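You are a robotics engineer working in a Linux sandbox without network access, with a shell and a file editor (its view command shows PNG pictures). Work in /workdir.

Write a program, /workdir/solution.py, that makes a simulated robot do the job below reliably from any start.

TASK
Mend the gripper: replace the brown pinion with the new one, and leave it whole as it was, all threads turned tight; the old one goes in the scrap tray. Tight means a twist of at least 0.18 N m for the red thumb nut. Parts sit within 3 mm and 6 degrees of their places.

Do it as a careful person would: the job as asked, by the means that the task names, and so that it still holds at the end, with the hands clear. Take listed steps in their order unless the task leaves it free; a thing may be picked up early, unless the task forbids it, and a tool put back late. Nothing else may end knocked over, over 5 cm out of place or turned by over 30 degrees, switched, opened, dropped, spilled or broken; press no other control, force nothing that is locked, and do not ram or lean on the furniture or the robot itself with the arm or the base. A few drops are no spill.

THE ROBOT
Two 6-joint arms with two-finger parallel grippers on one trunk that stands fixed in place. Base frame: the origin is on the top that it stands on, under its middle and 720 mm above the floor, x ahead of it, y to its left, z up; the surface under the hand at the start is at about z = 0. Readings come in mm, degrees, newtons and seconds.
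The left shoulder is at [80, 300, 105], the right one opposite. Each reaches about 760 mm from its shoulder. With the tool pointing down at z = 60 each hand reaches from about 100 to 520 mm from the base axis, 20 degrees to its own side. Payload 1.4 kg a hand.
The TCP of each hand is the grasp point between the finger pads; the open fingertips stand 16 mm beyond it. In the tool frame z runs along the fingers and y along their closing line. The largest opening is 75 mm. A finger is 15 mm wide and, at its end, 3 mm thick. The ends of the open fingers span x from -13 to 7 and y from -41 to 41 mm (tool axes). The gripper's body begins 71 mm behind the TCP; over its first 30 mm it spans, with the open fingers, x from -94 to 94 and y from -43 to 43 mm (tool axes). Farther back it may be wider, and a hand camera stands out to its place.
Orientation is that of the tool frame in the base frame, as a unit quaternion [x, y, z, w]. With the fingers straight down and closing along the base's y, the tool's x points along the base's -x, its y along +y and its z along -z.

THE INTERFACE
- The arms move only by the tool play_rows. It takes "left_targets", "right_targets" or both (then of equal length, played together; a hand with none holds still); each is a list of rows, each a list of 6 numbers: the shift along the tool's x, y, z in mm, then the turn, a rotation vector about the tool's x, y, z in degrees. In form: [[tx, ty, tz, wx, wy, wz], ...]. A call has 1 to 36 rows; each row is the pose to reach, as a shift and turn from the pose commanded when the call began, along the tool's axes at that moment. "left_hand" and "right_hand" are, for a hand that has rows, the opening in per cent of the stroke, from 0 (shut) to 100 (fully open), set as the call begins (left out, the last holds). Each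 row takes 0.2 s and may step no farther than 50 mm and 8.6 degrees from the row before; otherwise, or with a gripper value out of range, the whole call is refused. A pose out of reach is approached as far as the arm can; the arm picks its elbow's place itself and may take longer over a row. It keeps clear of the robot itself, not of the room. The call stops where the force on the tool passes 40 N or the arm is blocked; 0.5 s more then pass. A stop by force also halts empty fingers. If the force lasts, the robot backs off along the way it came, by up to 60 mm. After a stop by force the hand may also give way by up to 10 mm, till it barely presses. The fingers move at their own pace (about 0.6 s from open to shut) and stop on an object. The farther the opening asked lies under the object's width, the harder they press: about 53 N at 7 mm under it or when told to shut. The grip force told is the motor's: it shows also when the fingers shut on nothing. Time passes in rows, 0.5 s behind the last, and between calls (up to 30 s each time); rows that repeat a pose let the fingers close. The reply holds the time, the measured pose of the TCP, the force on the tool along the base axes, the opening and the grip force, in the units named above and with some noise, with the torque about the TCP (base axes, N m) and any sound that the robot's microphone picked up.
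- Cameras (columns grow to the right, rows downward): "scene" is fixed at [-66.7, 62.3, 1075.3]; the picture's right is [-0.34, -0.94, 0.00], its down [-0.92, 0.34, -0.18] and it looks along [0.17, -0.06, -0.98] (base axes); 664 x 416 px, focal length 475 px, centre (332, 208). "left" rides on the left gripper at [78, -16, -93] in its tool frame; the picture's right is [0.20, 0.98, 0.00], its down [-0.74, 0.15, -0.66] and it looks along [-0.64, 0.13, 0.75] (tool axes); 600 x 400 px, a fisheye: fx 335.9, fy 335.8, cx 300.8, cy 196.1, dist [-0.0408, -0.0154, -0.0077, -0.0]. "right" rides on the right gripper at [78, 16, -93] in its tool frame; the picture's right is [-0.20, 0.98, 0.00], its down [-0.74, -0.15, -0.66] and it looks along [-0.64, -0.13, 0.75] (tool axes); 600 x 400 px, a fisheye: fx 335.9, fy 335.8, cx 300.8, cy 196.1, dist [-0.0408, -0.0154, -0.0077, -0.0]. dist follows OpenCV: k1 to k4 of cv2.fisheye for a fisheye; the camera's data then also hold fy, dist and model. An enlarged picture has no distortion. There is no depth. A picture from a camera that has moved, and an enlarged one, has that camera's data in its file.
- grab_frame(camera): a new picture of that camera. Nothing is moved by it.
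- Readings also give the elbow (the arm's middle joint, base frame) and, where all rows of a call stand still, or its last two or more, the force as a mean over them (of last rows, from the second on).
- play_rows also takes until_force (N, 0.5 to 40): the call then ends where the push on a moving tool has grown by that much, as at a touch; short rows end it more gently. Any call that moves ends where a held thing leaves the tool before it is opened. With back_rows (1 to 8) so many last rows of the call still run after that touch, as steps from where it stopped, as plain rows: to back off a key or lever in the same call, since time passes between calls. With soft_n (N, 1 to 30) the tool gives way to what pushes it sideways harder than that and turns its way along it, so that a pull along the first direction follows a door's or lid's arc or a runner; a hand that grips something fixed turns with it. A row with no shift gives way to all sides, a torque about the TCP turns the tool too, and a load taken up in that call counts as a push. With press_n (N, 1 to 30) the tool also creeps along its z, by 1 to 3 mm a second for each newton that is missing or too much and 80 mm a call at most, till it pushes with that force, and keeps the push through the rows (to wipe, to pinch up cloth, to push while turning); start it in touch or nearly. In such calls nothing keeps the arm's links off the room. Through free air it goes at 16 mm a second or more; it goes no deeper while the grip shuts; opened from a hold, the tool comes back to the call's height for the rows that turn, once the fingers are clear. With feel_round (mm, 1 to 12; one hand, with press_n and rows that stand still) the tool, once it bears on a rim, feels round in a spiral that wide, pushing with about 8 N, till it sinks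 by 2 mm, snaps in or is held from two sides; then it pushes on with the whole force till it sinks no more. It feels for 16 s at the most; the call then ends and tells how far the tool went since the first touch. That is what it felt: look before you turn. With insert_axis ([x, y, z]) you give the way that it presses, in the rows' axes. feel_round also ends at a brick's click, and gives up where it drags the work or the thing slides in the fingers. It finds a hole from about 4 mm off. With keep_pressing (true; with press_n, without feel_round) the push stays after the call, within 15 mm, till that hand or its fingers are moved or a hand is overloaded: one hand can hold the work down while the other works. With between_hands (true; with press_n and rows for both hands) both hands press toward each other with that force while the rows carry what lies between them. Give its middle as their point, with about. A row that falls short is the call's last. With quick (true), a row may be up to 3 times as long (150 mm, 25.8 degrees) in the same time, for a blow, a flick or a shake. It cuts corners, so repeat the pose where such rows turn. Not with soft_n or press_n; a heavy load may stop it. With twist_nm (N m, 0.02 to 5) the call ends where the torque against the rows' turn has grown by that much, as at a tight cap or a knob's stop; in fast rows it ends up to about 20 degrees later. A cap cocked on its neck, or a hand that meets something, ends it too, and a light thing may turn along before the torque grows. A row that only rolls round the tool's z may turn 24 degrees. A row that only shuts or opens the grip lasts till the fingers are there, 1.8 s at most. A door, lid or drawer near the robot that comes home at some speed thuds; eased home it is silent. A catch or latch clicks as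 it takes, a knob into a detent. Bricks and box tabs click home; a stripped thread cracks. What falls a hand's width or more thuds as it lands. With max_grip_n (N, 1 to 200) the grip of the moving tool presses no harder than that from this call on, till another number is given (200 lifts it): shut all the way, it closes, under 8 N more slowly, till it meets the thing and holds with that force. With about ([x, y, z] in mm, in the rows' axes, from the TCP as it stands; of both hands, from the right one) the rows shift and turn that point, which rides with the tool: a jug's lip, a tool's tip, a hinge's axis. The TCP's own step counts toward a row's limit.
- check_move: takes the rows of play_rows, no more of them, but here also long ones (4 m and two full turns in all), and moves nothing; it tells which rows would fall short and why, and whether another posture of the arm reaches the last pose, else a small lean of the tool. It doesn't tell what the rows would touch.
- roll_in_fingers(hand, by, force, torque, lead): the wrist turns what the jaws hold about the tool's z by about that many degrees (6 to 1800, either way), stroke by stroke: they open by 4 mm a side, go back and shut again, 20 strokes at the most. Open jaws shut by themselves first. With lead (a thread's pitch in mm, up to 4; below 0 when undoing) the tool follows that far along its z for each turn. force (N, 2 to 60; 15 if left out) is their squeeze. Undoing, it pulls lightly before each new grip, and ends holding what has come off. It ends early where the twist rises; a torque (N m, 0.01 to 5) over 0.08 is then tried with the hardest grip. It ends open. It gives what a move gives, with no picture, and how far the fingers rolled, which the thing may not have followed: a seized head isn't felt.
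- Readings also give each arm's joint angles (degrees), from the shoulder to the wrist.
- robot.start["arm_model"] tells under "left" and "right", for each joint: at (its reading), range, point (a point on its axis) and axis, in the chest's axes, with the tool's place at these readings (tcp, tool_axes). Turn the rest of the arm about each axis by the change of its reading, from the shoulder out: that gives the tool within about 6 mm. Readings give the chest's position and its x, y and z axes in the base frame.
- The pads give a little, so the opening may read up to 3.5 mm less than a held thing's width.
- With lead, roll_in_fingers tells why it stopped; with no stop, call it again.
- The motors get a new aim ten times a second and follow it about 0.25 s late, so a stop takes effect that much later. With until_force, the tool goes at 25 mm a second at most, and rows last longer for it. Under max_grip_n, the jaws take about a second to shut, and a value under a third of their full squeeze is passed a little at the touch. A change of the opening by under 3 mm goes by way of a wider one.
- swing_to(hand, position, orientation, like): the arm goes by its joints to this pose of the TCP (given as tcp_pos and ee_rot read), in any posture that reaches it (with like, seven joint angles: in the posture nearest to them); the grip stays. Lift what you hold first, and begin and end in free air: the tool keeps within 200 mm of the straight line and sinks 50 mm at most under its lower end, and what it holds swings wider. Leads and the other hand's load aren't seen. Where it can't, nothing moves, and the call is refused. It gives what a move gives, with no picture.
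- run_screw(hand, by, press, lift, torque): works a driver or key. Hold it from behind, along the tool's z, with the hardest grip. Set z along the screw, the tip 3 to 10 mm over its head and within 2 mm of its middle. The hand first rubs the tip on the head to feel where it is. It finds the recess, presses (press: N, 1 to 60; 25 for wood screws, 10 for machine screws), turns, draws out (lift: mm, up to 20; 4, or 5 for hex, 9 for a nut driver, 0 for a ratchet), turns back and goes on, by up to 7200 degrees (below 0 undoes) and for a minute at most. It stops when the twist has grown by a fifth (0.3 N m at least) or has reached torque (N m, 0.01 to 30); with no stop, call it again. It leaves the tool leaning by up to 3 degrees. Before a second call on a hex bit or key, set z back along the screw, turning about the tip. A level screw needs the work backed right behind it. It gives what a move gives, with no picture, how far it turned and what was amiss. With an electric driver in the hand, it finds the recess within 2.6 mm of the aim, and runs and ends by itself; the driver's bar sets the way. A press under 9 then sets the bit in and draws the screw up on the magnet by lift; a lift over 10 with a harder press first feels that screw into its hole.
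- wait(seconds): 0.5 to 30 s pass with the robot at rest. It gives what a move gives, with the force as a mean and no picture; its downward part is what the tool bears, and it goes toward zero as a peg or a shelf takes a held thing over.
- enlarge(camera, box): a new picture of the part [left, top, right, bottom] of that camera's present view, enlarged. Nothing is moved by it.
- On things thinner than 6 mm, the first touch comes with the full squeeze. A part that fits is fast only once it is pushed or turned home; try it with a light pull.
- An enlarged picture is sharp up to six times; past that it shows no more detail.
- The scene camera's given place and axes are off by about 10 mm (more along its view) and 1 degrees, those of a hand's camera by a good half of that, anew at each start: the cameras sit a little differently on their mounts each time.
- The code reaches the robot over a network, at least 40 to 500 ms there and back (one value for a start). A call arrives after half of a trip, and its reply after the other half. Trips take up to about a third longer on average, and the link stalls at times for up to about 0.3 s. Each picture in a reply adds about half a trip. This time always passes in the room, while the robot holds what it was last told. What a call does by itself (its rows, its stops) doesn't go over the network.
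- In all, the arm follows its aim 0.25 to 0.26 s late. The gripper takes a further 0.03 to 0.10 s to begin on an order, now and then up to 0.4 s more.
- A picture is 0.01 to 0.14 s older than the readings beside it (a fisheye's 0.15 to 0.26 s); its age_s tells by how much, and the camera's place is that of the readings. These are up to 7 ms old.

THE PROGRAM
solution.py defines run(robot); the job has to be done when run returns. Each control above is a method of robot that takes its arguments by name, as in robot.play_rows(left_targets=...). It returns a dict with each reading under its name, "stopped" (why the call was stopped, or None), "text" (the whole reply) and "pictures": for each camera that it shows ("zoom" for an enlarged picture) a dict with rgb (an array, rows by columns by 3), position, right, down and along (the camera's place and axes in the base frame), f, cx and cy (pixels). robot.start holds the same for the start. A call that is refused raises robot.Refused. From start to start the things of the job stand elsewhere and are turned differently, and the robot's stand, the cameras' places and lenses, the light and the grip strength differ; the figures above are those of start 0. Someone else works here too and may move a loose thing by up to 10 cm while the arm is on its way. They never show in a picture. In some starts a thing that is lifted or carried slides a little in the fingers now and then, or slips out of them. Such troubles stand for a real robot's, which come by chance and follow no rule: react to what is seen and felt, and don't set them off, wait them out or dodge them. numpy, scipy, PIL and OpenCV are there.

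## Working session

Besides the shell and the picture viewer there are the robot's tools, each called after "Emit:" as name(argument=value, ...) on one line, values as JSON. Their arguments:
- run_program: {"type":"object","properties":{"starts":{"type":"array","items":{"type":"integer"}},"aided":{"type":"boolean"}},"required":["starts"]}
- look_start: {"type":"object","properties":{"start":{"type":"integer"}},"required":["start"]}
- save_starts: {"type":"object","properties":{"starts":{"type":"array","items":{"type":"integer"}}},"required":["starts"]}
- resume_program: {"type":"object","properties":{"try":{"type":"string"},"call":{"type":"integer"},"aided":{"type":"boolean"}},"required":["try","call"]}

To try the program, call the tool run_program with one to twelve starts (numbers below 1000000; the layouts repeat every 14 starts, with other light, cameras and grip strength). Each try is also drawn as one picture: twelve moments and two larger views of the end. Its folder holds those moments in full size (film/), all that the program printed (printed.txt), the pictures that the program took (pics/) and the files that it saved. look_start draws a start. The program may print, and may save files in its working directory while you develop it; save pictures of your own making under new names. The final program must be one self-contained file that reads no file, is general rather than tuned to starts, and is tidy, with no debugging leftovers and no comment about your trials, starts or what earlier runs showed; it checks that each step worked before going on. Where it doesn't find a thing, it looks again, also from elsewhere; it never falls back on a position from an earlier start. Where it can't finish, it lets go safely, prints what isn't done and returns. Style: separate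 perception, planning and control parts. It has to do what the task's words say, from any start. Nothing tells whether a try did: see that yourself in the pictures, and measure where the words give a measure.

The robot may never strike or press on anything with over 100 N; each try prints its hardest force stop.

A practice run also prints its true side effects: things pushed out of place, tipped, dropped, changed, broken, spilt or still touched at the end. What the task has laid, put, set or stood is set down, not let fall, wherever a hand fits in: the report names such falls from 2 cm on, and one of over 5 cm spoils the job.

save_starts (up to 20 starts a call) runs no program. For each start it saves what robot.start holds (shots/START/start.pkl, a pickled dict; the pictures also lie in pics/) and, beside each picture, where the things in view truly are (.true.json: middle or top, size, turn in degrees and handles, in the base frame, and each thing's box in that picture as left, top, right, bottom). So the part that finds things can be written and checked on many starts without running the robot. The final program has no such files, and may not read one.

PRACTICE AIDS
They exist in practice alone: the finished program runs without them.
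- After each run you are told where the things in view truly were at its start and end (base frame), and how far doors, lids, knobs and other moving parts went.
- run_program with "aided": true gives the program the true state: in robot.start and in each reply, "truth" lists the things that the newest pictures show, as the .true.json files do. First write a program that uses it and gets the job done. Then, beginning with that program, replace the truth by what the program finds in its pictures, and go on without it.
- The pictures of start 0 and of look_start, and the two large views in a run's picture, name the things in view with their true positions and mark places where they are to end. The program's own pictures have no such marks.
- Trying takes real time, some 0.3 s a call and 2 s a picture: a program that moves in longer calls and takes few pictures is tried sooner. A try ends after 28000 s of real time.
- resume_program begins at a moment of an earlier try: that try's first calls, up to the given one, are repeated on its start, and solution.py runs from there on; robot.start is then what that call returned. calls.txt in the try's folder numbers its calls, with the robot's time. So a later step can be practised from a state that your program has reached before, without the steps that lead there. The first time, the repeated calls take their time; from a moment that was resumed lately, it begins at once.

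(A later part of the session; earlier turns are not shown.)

View /tmp/m.png

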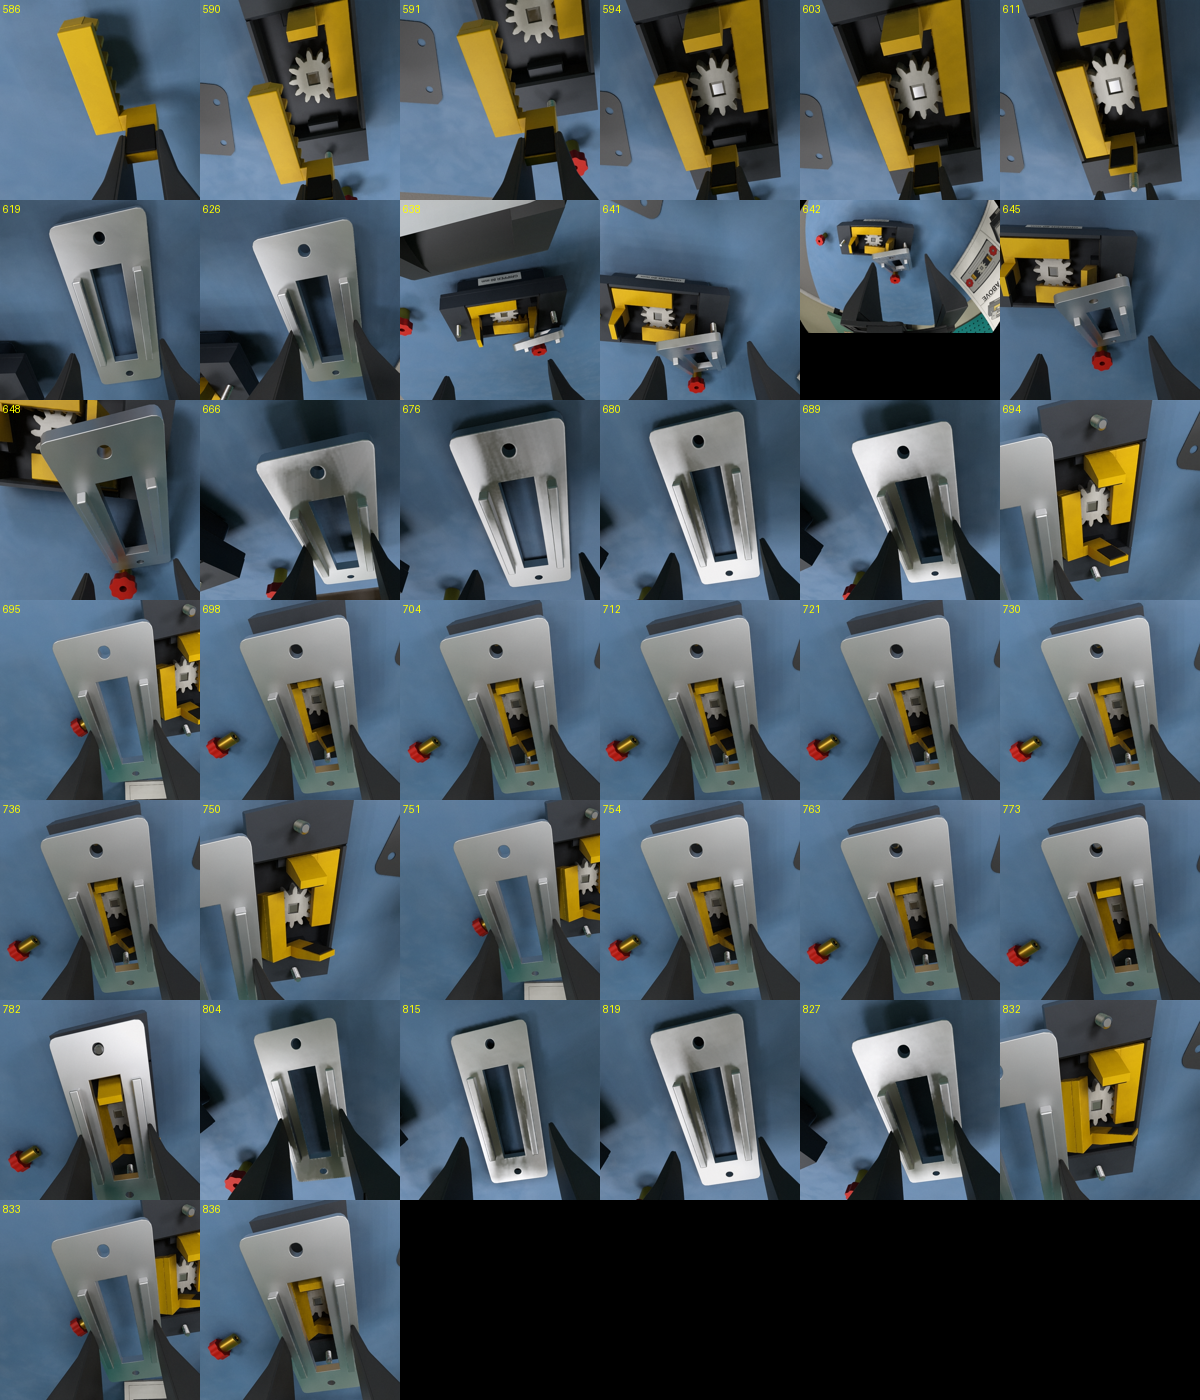

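```bash
cd /workdir && cat src/e_finding.py src/g_planning.py
```

```text
from d_kinematics import *  # DEV
from harness import note, tstr  # DEV


# =============================================================================
# Perception: what stands where on the bench
# =============================================================================

def morphed(mask, operation, size):
    return cv2.morphologyEx(mask, operation, np.ones((size, size), np.uint8))


def patches(view, camera, colour, height, size):
    """Level poses, long side along x, of the patches of a colour that have about this size at this height."""
    mask = morphed(view.mask(colour).astype(np.uint8), cv2.MORPH_CLOSE, 3)
    if colour == "dark":    # the blurred outline of any light thing passes for dark
        mask = morphed(mask, cv2.MORPH_OPEN, 7)
    found = []
    for outline in cv2.findContours(mask, cv2.RETR_EXTERNAL, cv2.CHAIN_APPROX_NONE)[0]:
        rays = view.rays(outline[:, 0]) @ camera[:3, :3].T
        if len(rays) < 16 or rays[:, 2].max() > -0.3:
            continue
        points = camera[:2, 3] + rays[:, :2] * (height - camera[2, 3]) / rays[:, 2:]
        (x, y), sides, angle = cv2.minAreaRect(points.astype(np.float32))
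        shares = np.sort(sides)[::-1] / size
        if shares.min() > 0.65 and shares.max() < 1.6:
            found.append(flat(x, y, 0, angle + 90 * (sides[1] > sides[0])))
    return found


def guesses_by_colour(view, camera, kind):
    """Where things of a kind may stand, each with the turns that are worth trying."""
    turns = {NUT: (0, 15, 30), NEW_PINION: range(0, 30, 10), OLD_PINION: range(0, 30, 10)}.get(kind, (-6, 0, 6))
    middle = flat(*-(kind.shape.corners.max(0) + kind.shape.corners.min(0))[:2] / 2)
    found = [patch for colour in kind.colours for patch in patches(view, camera, colour, kind.face, kind.size)]
    if kind is JAW:
        return [(patch @ flat(yaw=turn) @ middle, range(-40, 41, 10)) for patch in found for turn in range(0, 360, 90)]
    return [(patch, turns) for patch in found]


def guesses_by_nuts(view, camera):
    """Where the whole gripper may stand, from pairs of red nuts."""
    spots = [patch[:2, 3] for patch in patches(view, camera, "red", COVER_TOP + NUT.face, NUT.size)]
    return [(flat(*(a + b) / 2, 0, np.degrees(np.arctan2(*(a - b)[::-1]))), (-4, 0, 4))
            for i, a in enumerate(spots) for b in spots[:i] if abs(np.linalg.norm(a - b) - 2 * STUD_X) < 22]


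def guesses_nearby(view, camera, shape, last, screen):
    """Where a thing that has no colour of its own may have been pushed to."""
    found = search_shape(view, shape, inverse(camera) @ levelled(last), screen, 120, range(-90, 90, 9), most=3)
    return [(levelled(camera @ placed), (-4, 0, 4)) for placed in found]


def colour_share(view, kind, placed, screen):
    """How much of what should show of a thing has its colour."""
    points = apply(placed, kind.filling[:300])
    points = points[view.contains(view.project(points)) & ~screen.hides(np.zeros(3), points)]
    return float(np.any([view.shows(colour, points) for colour in kind.tints], 0).mean()) if len(points) else 0.0


def merit_of(view, kind, fit, screen):
    """A fit's score, marked down where little of the thing shows, or little of its colour."""
    whole = len(open_edges(view, kind.shape, fit.placed)[0])
    return fit.score * min(fit.count / max(0.45 * whole, 30), colour_share(view, kind, fit.placed, screen) / 0.45, 1)


def identify(view, kind, shape, placed, screen, span, turns, spread):
    """Locate a shape; of a pinion's teeth, tell which way the square hole lies."""
    fit = locate_shape(view, shape, placed, screen, span, turns, spread)
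    if kind in (OLD_PINION, NEW_PINION):
        turned = [fit_shape(view, shape, fit.placed @ flat(yaw=turn), screen, spread, reaches=(3, 2, 2))
                  for turn in (-30, 0, 30)]
        fit = max(turned, key=lambda other: other.score)
    return fit


class Sight:
    """A whole picture of a hand's camera, with the joint readings that place it."""

    def __init__(self, view, calibration, joints, play, opening):
        self.view, self.calibration, self.joints, self.play, self.opening = view, calibration, joints, play, opening

    @property
    def camera(self):
        return self.calibration.tool(self.joints, self.play) @ self.calibration.mount()

    @property
    def screen(self):
        return hand_shape(self.opening).placed(inverse(self.calibration.mount()))


class Thing:
    """A thing of the job and what is known of it. A part has a seat in the gripper's frame."""

    def __init__(self, name, kind, seat=None, seated=True):
        self.name, self.kind, self.seat = name, kind, seat
        self.fitted = seat if seated else None      # in the gripper's frame, while it is in there
        self.in_hand = None                         # in the tool frame, while it is held
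        self.pose = None                            # in the base frame, while it stands by itself
        self.width = kind.width                     # between the fingers, as it was last gripped
        self.grip = next(iter(kind.grips), None)    # with which it goes into the gripper, or comes out
        self.twist = 0.0                            # with which it has been turned tight
        self.done = False

    @property
    def shape(self):
        return self.kind.shape


class Site:
    """The things of the job, and a map of what the hand has to keep clear of."""

    CELL, ORIGIN, CELLS = 5.0, np.array([-400.0, -1000.0]), (260, 400)
    DOUBT = 25.0        # how far off an arm may see things before it is calibrated
    STEEPEST = 1.9      # whatever isn't known may rise this steeply from the edge of the bare bench

    def __init__(self):
        self.body, self.tray = Thing("gripper", BODY), Thing("scrap tray", TRAY)
        self.old = Thing("brown pinion", OLD_PINION, flat(z=FLOOR))
        self.new = Thing("new pinion", NEW_PINION, flat(z=FLOOR), seated=False)
        self.jaws = [Thing("jaw", JAW, flat(0, 0, FLOOR, yaw)) for yaw in (0, 180)]
        self.cover = Thing("cover", COVER, flat(z=COVER_FOOT))
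        self.nuts = [Thing("thumb nut", NUT, flat(x, 0, COVER_TOP)) for x in (STUD_X, -STUD_X)]
        self.parts = [self.old, self.new, *self.jaws, self.cover, *self.nuts]
        self.home = None    # where the gripper stood when it was last found
        self.leaflet = None
        self.bare = np.zeros(self.CELLS, bool)
        self.grid = np.stack(np.indices(self.CELLS), -1) * self.CELL + self.ORIGIN

    @property
    def held(self):
        return next((part for part in self.parts if part.in_hand is not None), None)

    def assembly(self, without=None):
        """The body and the parts that are in it, as one shape."""
        shape = self.body.shape
        for part in self.parts:
            if part.fitted is not None and part is not without:
                shape = shape + part.shape.placed(part.fitted)
                shape.play = 0.9
        return shape

    def shape_of(self, thing):
        return self.assembly() if thing is self.body else thing.shape

    def pose_of(self, thing):
        return thing.pose if thing.fitted is None else self.body.pose @ thing.fitted

    def in_tray(self, points, margin=0.0):
        """Which points lie over the tray."""
        if self.tray.pose is None:
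            return np.zeros(np.shape(points)[:-1], bool)
        offsets = np.abs(apply(inverse(self.tray.pose), points)[..., :2])
        return (offsets < TRAY.shape.corners.max(0)[:2] + margin).all(-1)

    def strays(self):
        """The loose parts that don't stand upright on the bench, the topmost first."""
        loose = [part for part in self.parts if part.pose is not None and not part.done]
        return sorted((part for part in loose if tilt_of(part.pose) > 10 or part.pose[2, 3] > 3),
                      key=lambda part: -apply(part.pose, part.kind.middle)[2])

    def standing(self, without=None):
        """The shapes, in the base frame, of all that stands on the bench."""
        return [(self.assembly(without) if thing is self.body else thing.shape).placed(thing.pose)
                for thing in (self.body, self.tray, *self.parts) if thing.pose is not None and thing is not without]

    def cells(self, points):
        index = np.round((np.asarray(points)[..., :2] - self.ORIGIN) / self.CELL).astype(int)
        return tuple(np.moveaxis(np.clip(index, 0, np.array(self.CELLS) - 1), -1, 0))

    def _cover(self, layer, points, value):
        hull = cv2.convexHull(np.stack(self.cells(points)[::-1], 1).astype(np.int32))
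        np.maximum(layer, cv2.fillConvexPoly(np.zeros_like(layer), hull, value), out=layer)

    def map_bench(self, sights, doubt=0.0):
        """Mark as bare what the sights show so and the ground under the known things, but for a doubtful margin."""
        points = at_height(self.grid.reshape(-1, 2), 0)
        bare = np.zeros(self.CELLS, np.uint8)
        for shape in self.standing():
            self._cover(bare, shape.corners, 1)
        bare = cv2.dilate(bare, self.disc(10 + doubt))
        for sight in sights:
            camera = sight.camera
            near = np.linalg.norm(points - camera[:3, 3], axis=1) < 2 * camera[2, 3]
            seen = sight.view.shows("bench", apply(inverse(camera), points)) & near
            bare |= morphed(seen.reshape(self.CELLS).astype(np.uint8), cv2.MORPH_OPEN, 3)
        self.bare |= cv2.erode(morphed(bare, cv2.MORPH_CLOSE, 3), self.disc(doubt)) > 0

    def find_leaflet(self):
        """Lay the leaflet's footprint in the notch that it leaves in the bare bench behind the gripper."""
        depth, half, _ = LEAFLET.corners.max(0)
        offsets = at_height(np.stack(np.indices((131, 131)), -1).reshape(-1, 2) - 65, 0) * self.CELL
        near = (np.linalg.norm(self.grid - self.body.pose[:2, 3], axis=2) < 450) & (self.grid[..., 0] > 180)
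        found = []
        for yaw in np.arange(-35, 35, 1.5):
            back, across, _ = apply(flat(yaw=-yaw), offsets).T
            within = np.abs(across) < half
            before = within & (-30 < back) & (back < 0)
            pattern = before + np.where(within, -1, 0.3) * ((0 < back) & (back < depth) & (np.abs(across) < half + 30))
            scores = cv2.filter2D(self.bare.astype(np.float32), -1, pattern.reshape(131, 131),
                                  borderType=cv2.BORDER_CONSTANT)
            cell = np.unravel_index(np.argmax(scores * near), self.CELLS)
            found.append((scores[cell] / before.sum(), *self.grid[cell], yaw))
        score, x, y, yaw = max(found)
        note('   leaflet %.2f' % score, x, y, yaw)  # DEV
        self.leaflet = flat(x, y, 0, yaw) @ flat(-6) if score > 0.5 else None

    def disc(self, radius):
        cells = 2 * int(radius / self.CELL) + 1
        return cv2.getStructuringElement(cv2.MORPH_ELLIPSE, (cells, cells))

    def surrounded(self, shape, placed, sight):
        """The share of open ground round a thing; a drawing on the leaflet has little."""
        half = np.abs(shape.corners[:, :2]).max(0) + 20
        ring = circle(1, count=48)
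        ring = apply(placed, at_height(half * ring / np.abs(ring).max(1, keepdims=True), 0))
        shown = sight.view.shows("bench", apply(inverse(sight.camera), ring))
        return float((self.bare[self.cells(ring)] | shown).mean())

    def spot(self, thing, sights, least=0.5):
        """Where the sights show a thing most surely, and with more than the least merit; else None."""
        shape = self.shape_of(thing)
        twins = [self.pose_of(part) for part in self.parts if part.kind is thing.kind and part is not thing
                 and (part.pose is not None or part.fitted is not None)]
        best, most = None, least
        for sight in sights:
            view, camera, screen = sight.view, sight.camera, sight.screen
            guesses = guesses_by_colour(view, camera, thing.kind)
            if thing is self.body:
                guesses += guesses_by_nuts(view, camera)
            if "grey" in thing.kind.colours and thing.pose is not None:
                guesses += guesses_nearby(view, camera, shape, thing.pose, screen)
            for guess, turns in guesses:
                ground = self.surrounded(shape, guess, sight)
                if ground < 0.55 or any(distance(guess, twin) < 22 for twin in twins):
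                    continue
                placed = inverse(camera) @ guess
                fit = identify(view, thing.kind, shape, placed, screen, 8, turns, (10, 10, 10, 3, 3, 8))
                shown = fit.count / max(len(visible_edges(view, shape, fit.placed)[0]), 15)
                merit = fit.score * min(ground / 0.8, shown / 0.8, 1) * view.contains(view.project(fit.placed[:3, 3]))
                note('   spot', thing.name, '%.2f s%.2f n%d g%.2f' % (merit, fit.score, fit.count, ground), (camera @ fit.placed)[:3, 3])  # DEV
                if merit > most:
                    best, most = levelled(camera @ fit.placed), merit
            view.forget()
        if best is not None and thing.seat is not None and self.in_tray(best[:3, 3]):
            best = flat(z=TRAY_FLOOR) @ best
        return best if best is None or thing.pose is None else thing.kind.nearest(best, thing.pose)

    def heights(self, without=None):
        """How high each cell of the bench may be built up."""
        inward = cv2.distanceTransform((~self.bare).astype(np.uint8), cv2.DIST_L2, 5) * self.CELL
        if self.leaflet is not None:
            back, across, _ = apply(inverse(self.leaflet), at_height(self.grid.reshape(-1, 2), 0)).T
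            depth, half, _ = LEAFLET.corners.max(0) + 10
            inward = np.maximum(inward, (back * (back < depth) * (np.abs(across) < half)).reshape(self.CELLS))
        layer = np.minimum(self.STEEPEST * inward, 270).astype(np.float32)
        for shape in self.standing(without):
            top = shape.corners[:, 2].max()
            for level in np.unique(np.minimum(np.ceil(shape.corners[:, 2] / 8) * 8, top)):
                self._cover(layer, shape.corners[shape.corners[:, 2] > level - 8], float(level))
        return layer


class Traces:
    """What a picture shows of a part that may lie anyhow. Points and poses are in the camera's frame."""

    TURNS = Rotation.random(4000, random_state=1).as_matrix().astype(np.float32)

    def __init__(self, site, part, view, camera, hand):
        self.site, self.kind, self.view, self.camera, self.hand = site, part.kind, view, camera, hand
        others = [(thing.kind.tints, thing.shape.placed(site.pose_of(thing)))
                  for thing in (site.body, site.tray, *site.parts)
                  if thing is not part and (thing.pose is not None or thing.fitted is not None)]
        if site.leaflet is not None:    # its lower margin is blank
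            others += [(("grey", "light"), LEAFLET.placed(site.leaflet)),
                       (COLOURS, LEAFLET.placed(site.leaflet @ flat(20, 0, 40)))]
        self.open = cv2.dilate(site.bare.astype(np.uint8), site.disc(0 if "grey" in part.kind.tints else 45)) > 0
< truncated lines 278-357 >
...====================================
# Planning: ways, grips and places to put things
# =============================================================================

def between(stops, step):
    """Joint readings from stop to stop, no joint turning by more than step at a time."""
    path = []
    for first, second in zip(stops, stops[1:]):
        count = int(np.abs(second - first).max() / step) + 1
        path += [first + (second - first) * (i + 1) / count for i in range(count)]
    return path


class Planner:
    MARGIN = 12.0           # kept free round obstacles
    COMFORT = (175, 320)    # distances from the arm's foot at which the hand is free to turn
    LEAN = 42.0             # the most that the hand leans to pick something up

    def __init__(self, arm, site):
        self.arm, self.chain, self.site = arm, arm.chain, site

    def heights(self, without=None):
        """The site's heights with the camera's pole and the arms' feet."""
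        layer = self.site.heights(without)
        for centre, radius, height in (((0, 0), 50, 60), ((0, 0), 25, 400),
                                       (self.chain.foot * (1, -1), 65, 400), (self.chain.foot, 70, 5)):
            inside = np.linalg.norm(self.site.grid - centre, axis=2) < radius
            layer[inside] = np.maximum(layer[inside], height)
        return layer

    def obstacles(self, without=None):
        return cv2.dilate(self.heights(without), self.site.disc(self.MARGIN))

    def clearance(self, layer, tool, points):
        """How far the lowest of these points of the tool stays above the obstacles."""
        placed = apply(tool, points)
        ground = layer[self.site.cells(placed)]
        return float((placed[:, 2] - ground).min(where=ground > 0, initial=100))

    def raised(self, tool, height, radius=np.inf):
        """Joint readings for the tool at another height, drawn in to a radius, leaning out as little as it must."""
        outward = self.chain.outward(tool[:3, 3])
        position = np.r_[self.chain.foot, height] + outward * min(self.chain.radius(tool[:3, 3]), radius)
        for lean in range(0, 70, 5):
            target = pose(position, lean * np.cross(outward, (0, 0, 1))) @ pose(-tool[:3, 3]) @ tool
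            joints = self.arm.joints_for(target)
            if self.chain.within_limits(joints, 3):
                return joints
        return None

    def shrugged(self, height):
        """Joint readings, well within their limits, with the hand lifted to a height by the shoulder alone."""
        joints = np.clip(self.arm.joints, *(self.chain.limits + (5, -5)).T)
        while self.arm.calibration.tool(joints)[2, 3] < height and joints[1] > self.chain.limits[1, 0] + 10:
            joints = joints - np.eye(6)[1]
        return joints

    def hover(self, tool, gap):
        """Joint readings for the tool backed off along its own axis."""
        backed = tool @ flat(z=-gap)
        return self.raised(backed, backed[2, 3])

    def route(self, goal, opening):
        """Joint readings that lead straight up, across by the lowest way that is clear, and down to the goal's."""
        arm, held = self.arm, self.site.held
        points = hand_points(opening)
        if held:
            points = np.vstack([points, apply(held.in_hand, held.shape.outline())])
        ends = arm.tool, arm.calibration.tool(goal)
        layer = np.maximum(self.obstacles(), JAW_HEIGHT if distance(*ends) > 40 else 1)
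        best, least = [goal], np.inf
        for extra in (0, 10, 20, 35, 50, 70, 95, 125, 160, 200):
            height = min(end[2, 3] for end in ends) + extra
            up, down = (self.raised(end, height) if end[2, 3] < height - 1 else joints
                        for end, joints in zip(ends, (arm.joints, goal)))
            for radius in (np.inf, 240, 180):
                drawn = [self.raised(end, max(height, end[2, 3]), radius) for end in ends
                         if self.chain.radius(end[:3, 3]) > radius]
                stops = [up, *drawn, down]
                if any(joints is None for joints in stops):
                    continue
                rooms = np.array([self.clearance(layer, arm.calibration.tool(joints), points)
                                  for joints in [up] + between(stops, 3)])
                cost = (np.clip(10 - rooms, 0, 60) ** 2).sum() + 0.3 * extra
                if cost < least:
                    best, least = stops[up is arm.joints:] + [goal] * (down is not goal), cost
                if rooms.min() > 10:
                    return best
        note('   route: least cost %.0f' % least)  # DEV
        return best

    def passable(self, stops):
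        """Whether the robot would go through these joint readings without meeting itself."""
        path = between([self.arm.joints, *stops], 22)
        return self.arm.can_follow(path) == len(path)

    def reachable(self, tool, gap, opening):
        """Whether the robot gets there from the hover, with some room to spare toward its own foot."""
        joints, hover = self.arm.joints_for(tool), self.hover(tool, gap)
        nearer = self.arm.joints_for(pose(-5 * self.chain.outward(tool[:3, 3])) @ tool, joints)
        return hover is not None and nearer is not None and self.passable([*self.route(hover, opening), joints, nearer])

    def viewpoint(self, thing, turn, height):
        """Joint readings, heading that far from outward, at which the camera has a thing before it; or None."""
        calibration, (x, y, z) = self.arm.calibration, thing.pose[:3, 3]
        options = []
        for back in range(-30, 200, 20):
            joints = self.raised(hand_at(x, y, 0, self.chain.bearing((x, y)) + turn) @ flat(back), height)
            if joints is not None:
                seen = unit(apply(inverse(calibration.tool(joints) @ calibration.mount()), (x, y, z + thing.kind.face)))
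                options.append((np.hypot(seen[0], seen[1] + 0.17), joints))
        options.sort(key=lambda option: option[0])
        return next((joints for miss, joints in options
                     if miss < 0.4 and self.passable(self.route(joints, self.arm.opening))), None)

    def choose(self, options, gap, without=None, tightest=np.inf):
        """Of (cost, tool pose, opening, label) options, the label of the best that the hand can take, or None.

        The hand's body may come into the margin round obstacles by as much as tightest.
        """
        layer, ranked = self.obstacles(without), []
        points = hand_points(40)[hand_points(40)[:, 2] < -30]
        for cost, tool, opening, label in options:
            crowding = max(5 - self.clearance(layer, tool, points), 0)
            joints = self.arm.joints_for(tool) if crowding < tightest else None
            if self.chain.within_limits(joints, 4):
                ranked.append((cost + crowding + (abs(joints[5]) / 60) ** 2, tool, opening, label))
        ranked.sort(key=lambda option: option[0])
        return next((label for _, tool, opening, label in ranked if self.reachable(tool, gap, opening)), None)

    def neighbours(self, part):
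        """All that stands near a loose part, as one shape."""
        return sum((shape for shape in self.site.standing(part)
                    if np.linalg.norm(shape.corners[:, :2] - part.pose[:2, 3], axis=1).min() < 200), Shape())

    def keeps_off(self, things, tool, opening):
        """Whether the hand touches neither the bench nor these things."""
        points = hand_points(opening)
        return (self.clears_bench(tool, opening) and not things.contains(apply(tool, finger_points(opening)), 1.0).any()
                and not things.contains(apply(tool, points[points[:, 2] < -30]), 10.0).any())

    def grips_for(self, part, spare):
        """(cost, grip, width) for the ways in which the fingers can take a loose part as it lies.

        The cheapest are those after which the part can be stood upright.
        """
        kind, near, options = part.kind, self.neighbours(part), []
        for pinch, width, cost in kind.other_grips:
            lean, slant = tilt_of(part.pose @ pinch @ DOWN), tilt_of(pinch @ DOWN)
            righting = 0 if part is self.site.old else 0.4 * slant + 2 * max(slant - self.LEAN, 0)
            for back in (0, 2, 4) if lean < self.LEAN else ():
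                grip = pinch @ flat(z=-back)
                points = apply(grip, np.vstack([finger_points(width + 3), finger_points(width + spare)]))
                if (self.keeps_off(near, part.pose @ grip, width + spare)
                        and not kind.shape.contains(points, -0.3).any()):
                    grazing = 2 * max(3 - apply(part.pose, points)[:, 2].min(), 0)
                    options.append((cost + righting + grazing + 0.3 * lean + 1.5 * back, grip, width))
                    break
        return sorted(options, key=lambda option: option[0])[:250]

    def usual_grip(self, part, grip, gap):
        """This grip, or one that a loose part's symmetry makes equal, if the part stands free for it; else None."""
        near, opening = self.neighbours(part), part.kind.opening
        grips = [flat(yaw=turn) @ grip for turn in part.kind.turns] if part not in self.site.strays() else []
        return self.choose([(0, part.pose @ grip, opening, grip) for grip in grips
                            if self.keeps_off(near, part.pose @ grip, opening)], gap, part, 20)

    @staticmethod
    def clears_bench(tool, opening):
        points = hand_points(opening)
        return bool((apply(tool, points)[:, 2] > np.where(points[:, 2] > -60, 0.8, 7)).all())

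    def stance(self, part):
        """The pose at the origin in which the held part can be set down: upright, or as nearly as the hand can lean."""
        grip = inverse(part.in_hand)
        slant, axis = tilt_of(grip @ DOWN), unit(np.cross(-grip[:3, 2], (0, 0, 1)))
        for tilt in np.arange(0, slant + 3, 3):
            stance = pose(turn=axis * tilt)
            stance[2, 3] = -apply(stance, part.shape.corners)[:, 2].min()
            if slant - tilt <= self.LEAN + 8 and self.clears_bench(stance @ grip, part.width + 10):
                break
        return stance

    def parking(self, part, avoid=(), shared=False):
        """A level pose on bare bench near the gripper, where the held part is easy to set down and to take up again.

        With shared, the other hand has to reach it too.
        """
        site, opening, stance = self.site, part.width + 16, self.stance(part)
        grip, footprint = stance @ inverse(part.in_hand), apply(stance, part.kind.filling[:300])
        layer, points = self.obstacles(part), hand_points(opening)
        room = cv2.distanceTransform((self.heights(part) == 0).astype(np.uint8), cv2.DIST_L2, 5) * site.CELL
        spots = site.grid[::3, ::3].reshape(-1, 2)
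        radii = np.linalg.norm(spots - self.chain.foot, axis=1)
        if shared:
            handy = np.maximum(radii, np.linalg.norm(spots - self.chain.foot * (1, -1), axis=1)) < self.COMFORT[1] + 60
        else:
            handy = radii < self.COMFORT[1]
        spots = spots[handy & (radii > self.COMFORT[0]) & (room[site.cells(spots)] > 25)]
        later = heading_of(part.grip) - heading_of(grip) if len(part.kind.turns) == 1 else 0
        options, feasible = [], {}
        for spot in spots:
            bearing, band = self.chain.bearing(spot), self.chain.radius(spot) // 15
            if abs(bearing) > 115 or any(np.linalg.norm(spot - other[:2, 3]) < 60 for other in avoid):
                continue
            way = np.linspace(site.body.pose[:2, 3], spot, 12)[3:]     # best not carried over other things
            gaps = [np.linalg.norm(way - other.pose[:2, 3], axis=1).min() - other.kind.radius
                    for other in (site.tray, *site.parts) if other.pose is not None]
            crossing = sum(max(part.kind.radius - gap, 0) for gap in gaps)
            for turn in (0, 40, -40, 70, -70, 90, -90, 110, -110):
                place = flat(*spot, 0, bearing + turn - heading_of(grip))
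                if (band, turn) not in feasible:
                    feasible[band, turn] = self.chain.within_limits(self.arm.joints_for(place @ grip), 6)
                gap = room[site.cells(apply(place, footprint))].min()
                if feasible[band, turn] and gap > 14:
                    cost = (0.7 * distance(place, site.body.pose) + crossing + 0.25 * abs(turn)
                            + 10 * max(abs(wrap(turn + later)) - 95, 0) + 0.25 * max(55 - gap, 0) ** 2
                            + 20 * max(15 - self.clearance(layer, place @ grip, points), 0))
                    options.append((cost, place))
        options.sort(key=lambda option: option[0])
        for cost, place in options[:200:4]:
            tool = place @ grip
            if self.chain.within_limits(self.arm.joints_for(tool), 5) and self.reachable(tool, 35, opening):
                note('   parking', part.name, place[:2, 3], 'yaw %.0f cost %.0f stance %.0f lean %.0f' % (yaw_of(place), cost, tilt_of(stance), tilt_of(grip @ DOWN)))  # DEV
                return place
        raise Setback(f"there is no room to put the {part.name} down")

    def sweep_of(self, axis, height, push):
        """The headings between which the hand, now over a nut, can turn round it at that height with a push (N)."""
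        arm = self.arm
        bearing = self.chain.bearing(axis)
        start = bearing + wrap(heading_of(arm.tool) - bearing)
        x, y, _ = axis - 4 * self.chain.outward(axis)
        ends = []
        for way in (-1, 1):
            path, joints = [], arm.joints
            for heading in start + way * np.arange(0, 250, 8):
                joints = arm.joints_for(hand_at(x, y, height, heading), joints)
                if not self.chain.within_limits(joints, 6):
                    break
                path.append(joints)
            pushing = [joints + arm.lean_on(joints, push) for joints in path]
            count = min(arm.can_follow(path), arm.can_follow(pushing)) if path else 0
            ends.append(start + way * 8 * max(count - 1, 0))
        return ends

    def better_place(self):
        """Where to shift the gripper, at most 40 mm, if a nut is too near the arm's foot or too far; else None."""
        body = self.site.body.pose

        def awkwardness(placed):
            radii = [self.chain.radius((placed @ nut.seat)[:3, 3]) for nut in self.site.nuts]
            return max(145 - min(radii), max(radii) - 380, 0)

        if awkwardness(body) < 8:
            return None
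        room = cv2.distanceTransform((self.heights(self.site.body) == 0).astype(np.uint8), cv2.DIST_L2, 5)
        outline = self.site.body.shape.outline(30)
        places = [flat(x, y) @ body for radius in range(10, 41, 5) for x, y in circle(radius)]
        return min(places, key=lambda place: 3 * awkwardness(place) + distance(place, body)
                   + 4 * max(15 - self.site.CELL * room[self.site.cells(apply(place, outline))].min(), 0))
```

```bash
cd /workdir && cat src/b_parts.py; cat harness.py
```

```text
from a_geometry import *  # DEV


# =============================================================================
# The parts. The gripper's frame has its origin on the bench under the pinion, x toward a stud.
# =============================================================================

FLOOR = 28.0
SHAFT_TOP = 38.0
RIM = 44.95
STUD_X = 58.0
STUD_TOP = 61.0
PINION_HEIGHT = 9.7
JAW_HEIGHT = 47.85
COVER_FOOT = 45.0
COVER_TOP = 53.0
NUT_HEIGHT = 31.8
PAD = 11.0      # along the tool's z, the middle of the fingertips' hold
TRAY_FLOOR = 4.0


@functools.lru_cache(maxsize=64)
def finger_shape(opening):
    """The robot's two fingers, in the tool frame."""
    shape = Shape()
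    sections = (((-5.95, 0.13, 14.4), (5.6, 0.13, 14.4), (5.6, 2.9, 14.4), (-5.95, 2.2, 14.4)),
                ((-22.5, 0.36, -5), (5.7, 1.49, -12.6), (5.7, 7.66, -12.6), (-22.5, 4, -5)),
                ((-50.8, 2.39, -36), (5.9, 2.96, -42), (5.9, 19.8, -42), (-50.8, 8, -36)))
    for side in (1, -1):
        rings = [((np.array(ring) + (0, opening / 2, 0)) * (1, side, 1))[::side] for ring in sections]
        shape.add_loft(rings[1], rings[0], rims="u")
        shape.add_loft(rings[2], rings[1], rims="")
    shape.sharp[:] = False
    return shape


@functools.lru_cache(maxsize=64)
def finger_points(opening):
    return finger_shape(opening).outline(4)


def hand_shape(opening):
    """The fingers with the carriage behind them."""
    carriage = Shape()
    carriage.add_block(-60, 6, -62, 62, -100, -50)
    return finger_shape(opening) + carriage


@functools.lru_cache(maxsize=64)
def hand_points(opening):
    """Points on the underside of the hand, its camera and the wrist, in the tool frame."""
    rail = [(x, y, -71) for x in (-94, -60, -25, 10) for y in (-85, -50, -17, 17, 50, 85)]
    camera = [(x, y, -75) for x in (60, 95) for y in (-30, 0, 30)]
    wrist = [at_height(circle(65, -44, count=8), z) for z in (-170, -240)]
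    return np.vstack([finger_shape(opening).corners, rail, camera, *wrist])


def nut_shape():
    shape = Shape()
    angles = np.arange(48) * 2 * np.pi / 48
    radius = 12.18 + 0.76 * np.cos(8 * angles)
    shape.add_prism(np.c_[radius * np.cos(angles), radius * np.sin(angles)], 21.25, NUT_HEIGHT, solid=False)
    shape.add_prism(circle(11.9, count=12), 21.25, NUT_HEIGHT, rims="", sides=False)
    shape.add_rim(circle(3.32), NUT_HEIGHT)
    shape.add_prism(circle(7.41), 0, 21.25, rims="l")
    return shape


def cover_shape():
    shape = Shape()
    shape.add_prism(rounded(69.08, 29.03, 5.2), 0.4, 7.6, solid=False)
    shape.add_rim(rectangle(-41.27, 41.27, -10.41, 10.41), 7.6)
    for side in (1, -1):
        shape.add_block(-66, 66, side * 10.41, side * 29.03, 0.4, 7.6)
        shape.add_block(side * 41.27, side * 69.08, -26, 26, 0.4, 7.6)
        shape.add_box(-37.86, 37.86, side * 17.89, side * 21.98, 7.6, 16.23, rims="u")
        shape.add_rim(circle(3.7, side * STUD_X, count=16), 7.6)
    return shape


def body_shape():
    shape = Shape()
    shape.add_box(-70.1, 70.1, -32.05, 32.05, 22.9, RIM, solid=False)
    shape.add_block(-70, 70, -31.5, 31.5, 23.4, FLOOR)
    shape.add_prism(rounded(48, 27.8, 4), 2, 22.9, rims="l")
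    shape.add_rim(rectangle(-42, 42, -29.8, 29.8), RIM)
    shape.add_rim(rectangle(-40.4, 40.4, -28.4, 28.4), 42.9)
    for side in (1, -1):
        end_wall = ((40.4, FLOOR), (40.4, 42.9), (42, RIM), (70.1, RIM), (70.1, FLOOR))
        side_wall = ((28.4, FLOOR), (28.4, 42.9), (29.8, RIM), (32.05, RIM), (32.05, FLOOR))
        shape.add_solid(np.array([(side * x, y, z) for x, z in end_wall for y in (-32.05, 32.05)]))
        shape.add_solid(np.array([(x, side * y, z) for y, z in side_wall for x in (-45, 45)]))
        shape.add_box(side * 33.6, side * 40.3, -12.25, 12.25, FLOOR, 35.3, rims="u")
        shape.add_prism(circle(3.05, side * STUD_X, count=16), RIM, STUD_TOP - 1, rims="")
        shape.add_prism(circle(2.0, side * STUD_X, count=16), STUD_TOP - 1, STUD_TOP, rims="u", sides=False)
    foot, shoulder, tip = (at_height(rectangle(-half, half, -half, half), z)
                           for half, z in ((4, FLOOR), (4, 35.5), (3.06, SHAFT_TOP)))
    shape.add_loft(foot, shoulder, rims="l")
    shape.add_loft(shoulder, tip)
    return shape


def pinion_shape():
    shape = Shape()
    tooth = np.array([(11.8, -1.89), (15, -1.67), (17.38, -0.64), (17.38, 0.64), (15, 1.67), (11.8, 1.89)])
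    teeth = [apply(flat(yaw=30 * i), at_height(tooth, 0))[:, :2] for i in range(12)]
    for outline in teeth + [circle(11.8, count=12)]:
        shape.add_prism(outline, 0, PINION_HEIGHT, rims="", sides=False)
    shape.add_prism(np.vstack(teeth), 0, PINION_HEIGHT, solid=False)
    shape.add_rim(rectangle(-4.32, 4.32, -4.32, 4.32), PINION_HEIGHT)
    return shape


def jaw_shape():
    """A jaw, with the pinion's axis as its origin when it stands fully open."""
    shape = Shape()
    shape.add_box(-39.75, 15.3, 13.22, 28.1, 10.3, 16.25)
    shape.add_box(-39.75, 15.3, 18, 28.1, 0, 10.3, rims="l")
    shape.add_block(-39.75, -30.1, 8, 14, 10.5, 16.25)
    foot, knee, top = (at_height(rectangle(x, -30.13, -6.03, 9.08), z)
                       for x, z in ((-39.75, 10.5), (-39.75, 24.4), (-34.8, JAW_HEIGHT)))
    shape.add_loft(foot, knee, rims="l")
    shape.add_loft(knee, top, rims="u")
    pad = np.array([(-30.13, y, z) for y, z in rectangle(-5.05, 8.14, 27.8, 47.55)])
    shape.add_edges(pad, np.roll(pad, -1, 0), (1.0, 0, 0), (1.0, 0, 0))
    return shape


def tray_shape():
    shape = Shape()
    shape.add_prism(rounded(65, 45, 11), 0, 28, solid=False)
    for side in (1, -1):
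        shape.add_block(-55, 55, side * 42, side * 45, 0, 28)
        shape.add_block(side * 62, side * 65, -35, 35, 0, 28)
    return shape


def leaflet_shape():
    """The stand that shows how the gripper is built: x points back from the middle of its front edge."""
    shape = Shape()
    shape.add_solid(np.array([(x, y, z) for x, z in ((0, 0), (135, 265), (193, 0)) for y in (-210, 210)]))
    return shape


def pinches(middle, direction, width, cost=0.0):
    """Tool poses all round a line along which the fingertips can close on a thing, each with its width and cost."""
    line = facing(middle, np.array(direction, float)) @ pose(turn=(90, 0, 0))
    return [(line @ pose(turn=(0, roll, 0)) @ flat(0, 0, -PAD, flip), width, cost)
            for roll in np.arange(0, 360, 7.5) for flip in (0, 180)]


def pinches_round(height, angles, width):
    """The same across something round."""
    return [pinch for angle in angles for pinch in pinches((0, 0, height), flat(yaw=angle)[:3, 0], width)]


def pinches_aslant(half, height, angle, cost):
    """The same across the long edges of a plate that is tilted by an angle."""
    side, line = np.sign(angle), pose(turn=(angle, 0, 0))[:3, 1]
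    width = 2 * (half * line[1] + height * abs(line[2]))
    return pinches((0, side * half, height) - side * line * width / 2, line, width, cost)


class Kind:
    """A sort of thing. A patch of one of its colours lies at that height and spans about that size."""

    def __init__(self, shape, period, colours, face, size, width=0.0, spare=0.0, grips=(), catches=(), other_grips=()):
        self.shape, self.period = shape, period     # it looks the same after a turn by its period
        self.turns = range(0, 360, period)
        self.colours, self.face, self.size = colours.split(), face, size
        self.tints = self.colours   # all that may show on it, the most telling last
        self.width = width          # between the fingers
        self.spare = spare          # opening beyond the width, on the fingers' way round it
        self.opening = width + spare
        self.grips = grips          # tool poses in the thing's frame that serve in the gripper too
        self.catches = catches      # heights over its seat at which it meets something on the way in
        self.other_grips = other_grips      # with their widths and costs, for however it lies
        self.middle = (shape.corners.max(0) + shape.corners.min(0)) / 2
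        self.radius = np.linalg.norm(shape.corners - self.middle, axis=1).max()
        self.filling = np.random.default_rng(0).permutation(shape.filling(self.radius / 18))[:2000]

    def nearest(self, placed, other):
        """Of the poses that look like the first, the one that is turned least from the other."""
        return min((placed @ flat(yaw=turn) for turn in range(0, 360, self.period)),
                   key=lambda turned: angle_between(turned, other))


LEAFLET = leaflet_shape()
BODY = Kind(body_shape(), 180, "grey dark", 40, (144, 72))
BODY.tints = ["sheen", "grey", "dark"]
TRAY = Kind(tray_shape(), 180, "red", 22, (132, 92))
NUT = Kind(nut_shape(), 45, "red", 28, (27, 25), 24, 18,
           [hand_at(0, 0, 36, yaw) for yaw in range(0, 360, 15)], (2.0,),
           pinches_round(26.5, range(0, 180, 15), 24))
NUT.tints = ["yellow", "brown", "red"]
COVER = Kind(cover_shape(), 180, "grey white", 8, (140, 62), 45, 9,
             [hand_at(0, 0, 24.5, yaw) for yaw in (0, 180)], (30.5, 15.9),
             pinches((0, 0, 13), (0, 1, 0), 45) + pinches((0, 0, 4), (0, 1, 0), 58, 2)
             + pinches((0, 19.9, 13.5), (0, 1, 0), 4.1, 6) + pinches((0, -19.9, 13.5), (0, 1, 0), 4.1, 6)
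             + pinches_aslant(29, 4, 14, 5) + pinches_aslant(29, 4, -14, 5)
             + pinches((0, 20, 8.3), (0, 0, 1), 16, 9) + pinches((0, -20, 8.3), (0, 0, 1), 16, 9))
COVER.turns = [0]   # it goes back the way round that it was
COVER.tints = ["sheen", "grey", "light"]
JAW = Kind(jaw_shape(), 360, "yellow", 20, (60, 40), 14.5, 13.5,
           [hand_at(-34, 1.5, 48.4, yaw) for yaw in (180, 0)], (16.7, 9.6),
           pinches((-34, 1.5, 37.4), (0, 1, 0), 14.5) + pinches((-35, 1.5, 24), (0, 1, 0), 14.5, 2)
           + pinches((-12, 20.6, 11), (0, 1, 0), 14.5, 4) + pinches((-12, 22, 8.1), (0, 0, 1), 16, 6)
           + pinches((-12.2, 21, 10), (1, 0, 0), 55, 8) + pinches((-35, 1.5, 21), (1, 0, 0), 9, 10))
NEW_PINION, OLD_PINION = (Kind(pinion_shape(), 90, colour, 8, (36, 34), 34, 9,
                               [hand_at(0, 0, 16.8, yaw) for yaw in (75, 105, 255, 285)], (9.8,),
                               pinches_round(PINION_HEIGHT / 2, range(15, 180, 30), 34))
                          for colour in ("white", "brown"))
NEW_PINION.tints = ["grey", "light"]
import os; os.environ["OPENBLAS_NUM_THREADS"]="1"
import sys,pickle,time
sys.path.insert(0,'/workdir/src')
import numpy as np
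np.set_printoptions(precision=2,suppress=True,linewidth=200)
def note(*a):
    with open('log.txt','a') as f: print(*a,file=f)
class Rec:
    """records every call (for offline study) and counts them"""
    def __init__(s,robot,n=0): s._r=robot;s.start=robot.start;s.Refused=robot.Refused;s.n=n;s.last=robot.start;s.truth=robot.start.get('truth');s.seen={}
    def __getattr__(s,k):
        if k.startswith('_'): raise AttributeError(k)
        f=getattr(s._r,k)
        def g(**a):
            s.n+=1
            r=f(**a);s.last=r if 'time' in r else s.last
            if 'truth' in r: s.truth=r['truth']
            ex=[x for x in r['text'].split('\n') if not x.startswith(('stops so far','left_','right_','chest','left joints','right joints','time:','taken')) and 'of its own' not in x]
            if ex or r.get('stopped'): note('   #%d'%s.n,k,r.get('stopped'),ex)
            with open('calls.pkl','ab') as fh: pickle.dump((s.n,k,a,{x:y for x,y in r.items() if x!='pictures'}),fh)
            return r
        return g
    def __getstate__(s): return {'n':s.n}
    def __setstate__(s,d): s.__dict__.update(d)
def thing(truth,name): return [t for t in truth if t['name']==name]
def tstr(truth,names=('gripper body','red thumb nut')):
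    return '; '.join("%s %.0f,%.0f,%.0f y%.0f%s"%(t['name'].split()[-1][:4],*t['centre'],t['yaw'],' t%s'%t['tilt'] if t['tilt'] else '') for t in truth or [] if (t['name'] in names if names else 'centre' in t and t['name']!='leaflet'))
def save(name,obj): pickle.dump(obj,open(name+'.pkl','wb'))
def keep(view,**k):
    view._slopes={};view._edge_maps={}
    with open('views.pkl','ab') as fh: pickle.dump(dict(view=view,**k),fh)
def readall(p):
    out=[]
    with open(p,'rb') as f:
        while True:
            try:
                out.append(pickle.load(f))
                if isinstance(out[-1],dict) and 'view' in out[-1]: out[-1]["view"].forget()
            except EOFError: return out
T0=time.time()
def trace(eye,view,label,items=(),expected=None,**k):
    from a_geometry import six,inverse
    a=eye.arm
    for shape,fit in items:
        note('  #%d %s s%.2f n%d'%(a.robot.n,label,fit.score,fit.count),'' if expected is None else six(inverse(expected)@a.camera@fit.placed))
    import copy;v=copy.copy(view);v.forget()
    if 'sight' in k: k={}
    with open('views.pkl','ab') as fh: pickle.dump(dict(view=v,kind=label,n=a.robot.n,items=[(s,f.placed) for s,f in items],camera=a.camera,mount=a.calibration.mount(),w=a.opening,side=a.side,joints=a.joints,truth=a.robot.truth),fh)
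def checkpoint(job,label):
    r=job.robot
    note('== #%d t%.0f real%.0f cpu%.0f mem%.0f'%(r.n,r.last.get('time',0),time.time()-T0,time.process_time(),__import__('resource').getrusage(0).ru_maxrss/1e3),label,'|',tstr(r.truth,None))
    for s in [s for h in job.handlers.values() for s in h.sights]: s.view.forget()
    for h in job.handlers.values():
        if hasattr(h.eye,'view'): h.eye.view.forget()
    with open('st%d.pkl'%r.n,'wb') as fh: KindPickler(fh).dump(job)
KINDS=('BODY','TRAY','NUT','COVER','JAW','NEW_PINION','OLD_PINION')
class KindPickler(pickle.Pickler):
    def persistent_id(s,o):
        import b_parts
        if isinstance(o,b_parts.Kind): return [k for k in KINDS if getattr(b_parts,k) is o][0]
        if isinstance(o,Rec): return ('robot',o.n)
def restore_job(robot,path):
    import b_parts
    rec=Rec(robot)
    class U(pickle.Unpickler):
        def persistent_load(s,k):
            if isinstance(k,tuple): rec.n=k[1];return rec
            return getattr(b_parts,k)
    return U(open('/workdir/runs/'+path,'rb')).load()
import cv2 as _cv2; _cv2.setNumThreads(1)
def start_number(): return int(os.getcwd().rsplit('start',1)[1])
def inject(plan):
    """practice only: open the fingers on the way. plan: {(part name, 'out'|'in'): (share of the way, lift, turn about tool x, about tool y)}"""
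    import k_job as K
    plain=K.Handler.travel
    def travel(self,goal,opening=None):
        part,arm=self.site.held,self.arm
        key=(part.name,'in' if self.site.old.done else 'out') if part else None
        if key not in plan or goal is None: return plain(self,goal,opening)
        share,lift,rx,ry=plan.pop(key)
        stops=self.planner.route(goal,arm.opening)
        if len(stops)>2: arm.swing(stops.pop(0))
        path=K.between([arm.joints,stops[0]],1);arm.swing(path[min(int(share*len(path)),len(path)-1)])
        for k in (1,-1,.6,-.6,0):
            t=K.pose((0,0,lift))@arm.tool@K.pose(turn=(k*rx,k*ry,0))
            if self.chain_allows(t) and self.planner.passable([arm.joints_for(t,arm.joints)]): arm.move(t);break
        note('   DROP',key,(share,lift,k*rx,k*ry),arm.tool[:3,3])
        arm.grip(min(arm.opening+22,75));arm.pause()
        raise K.Setback('practice drop')
    K.Handler.travel=travel
LIMIT=[1700,3600]
_cp=checkpoint
def checkpoint(job,label):
    _cp(job,label)
    if job.robot.n>LIMIT[0] or time.time()-T0>LIMIT[1]:
        import k_job;raise k_job.Setback('practice limit')
```

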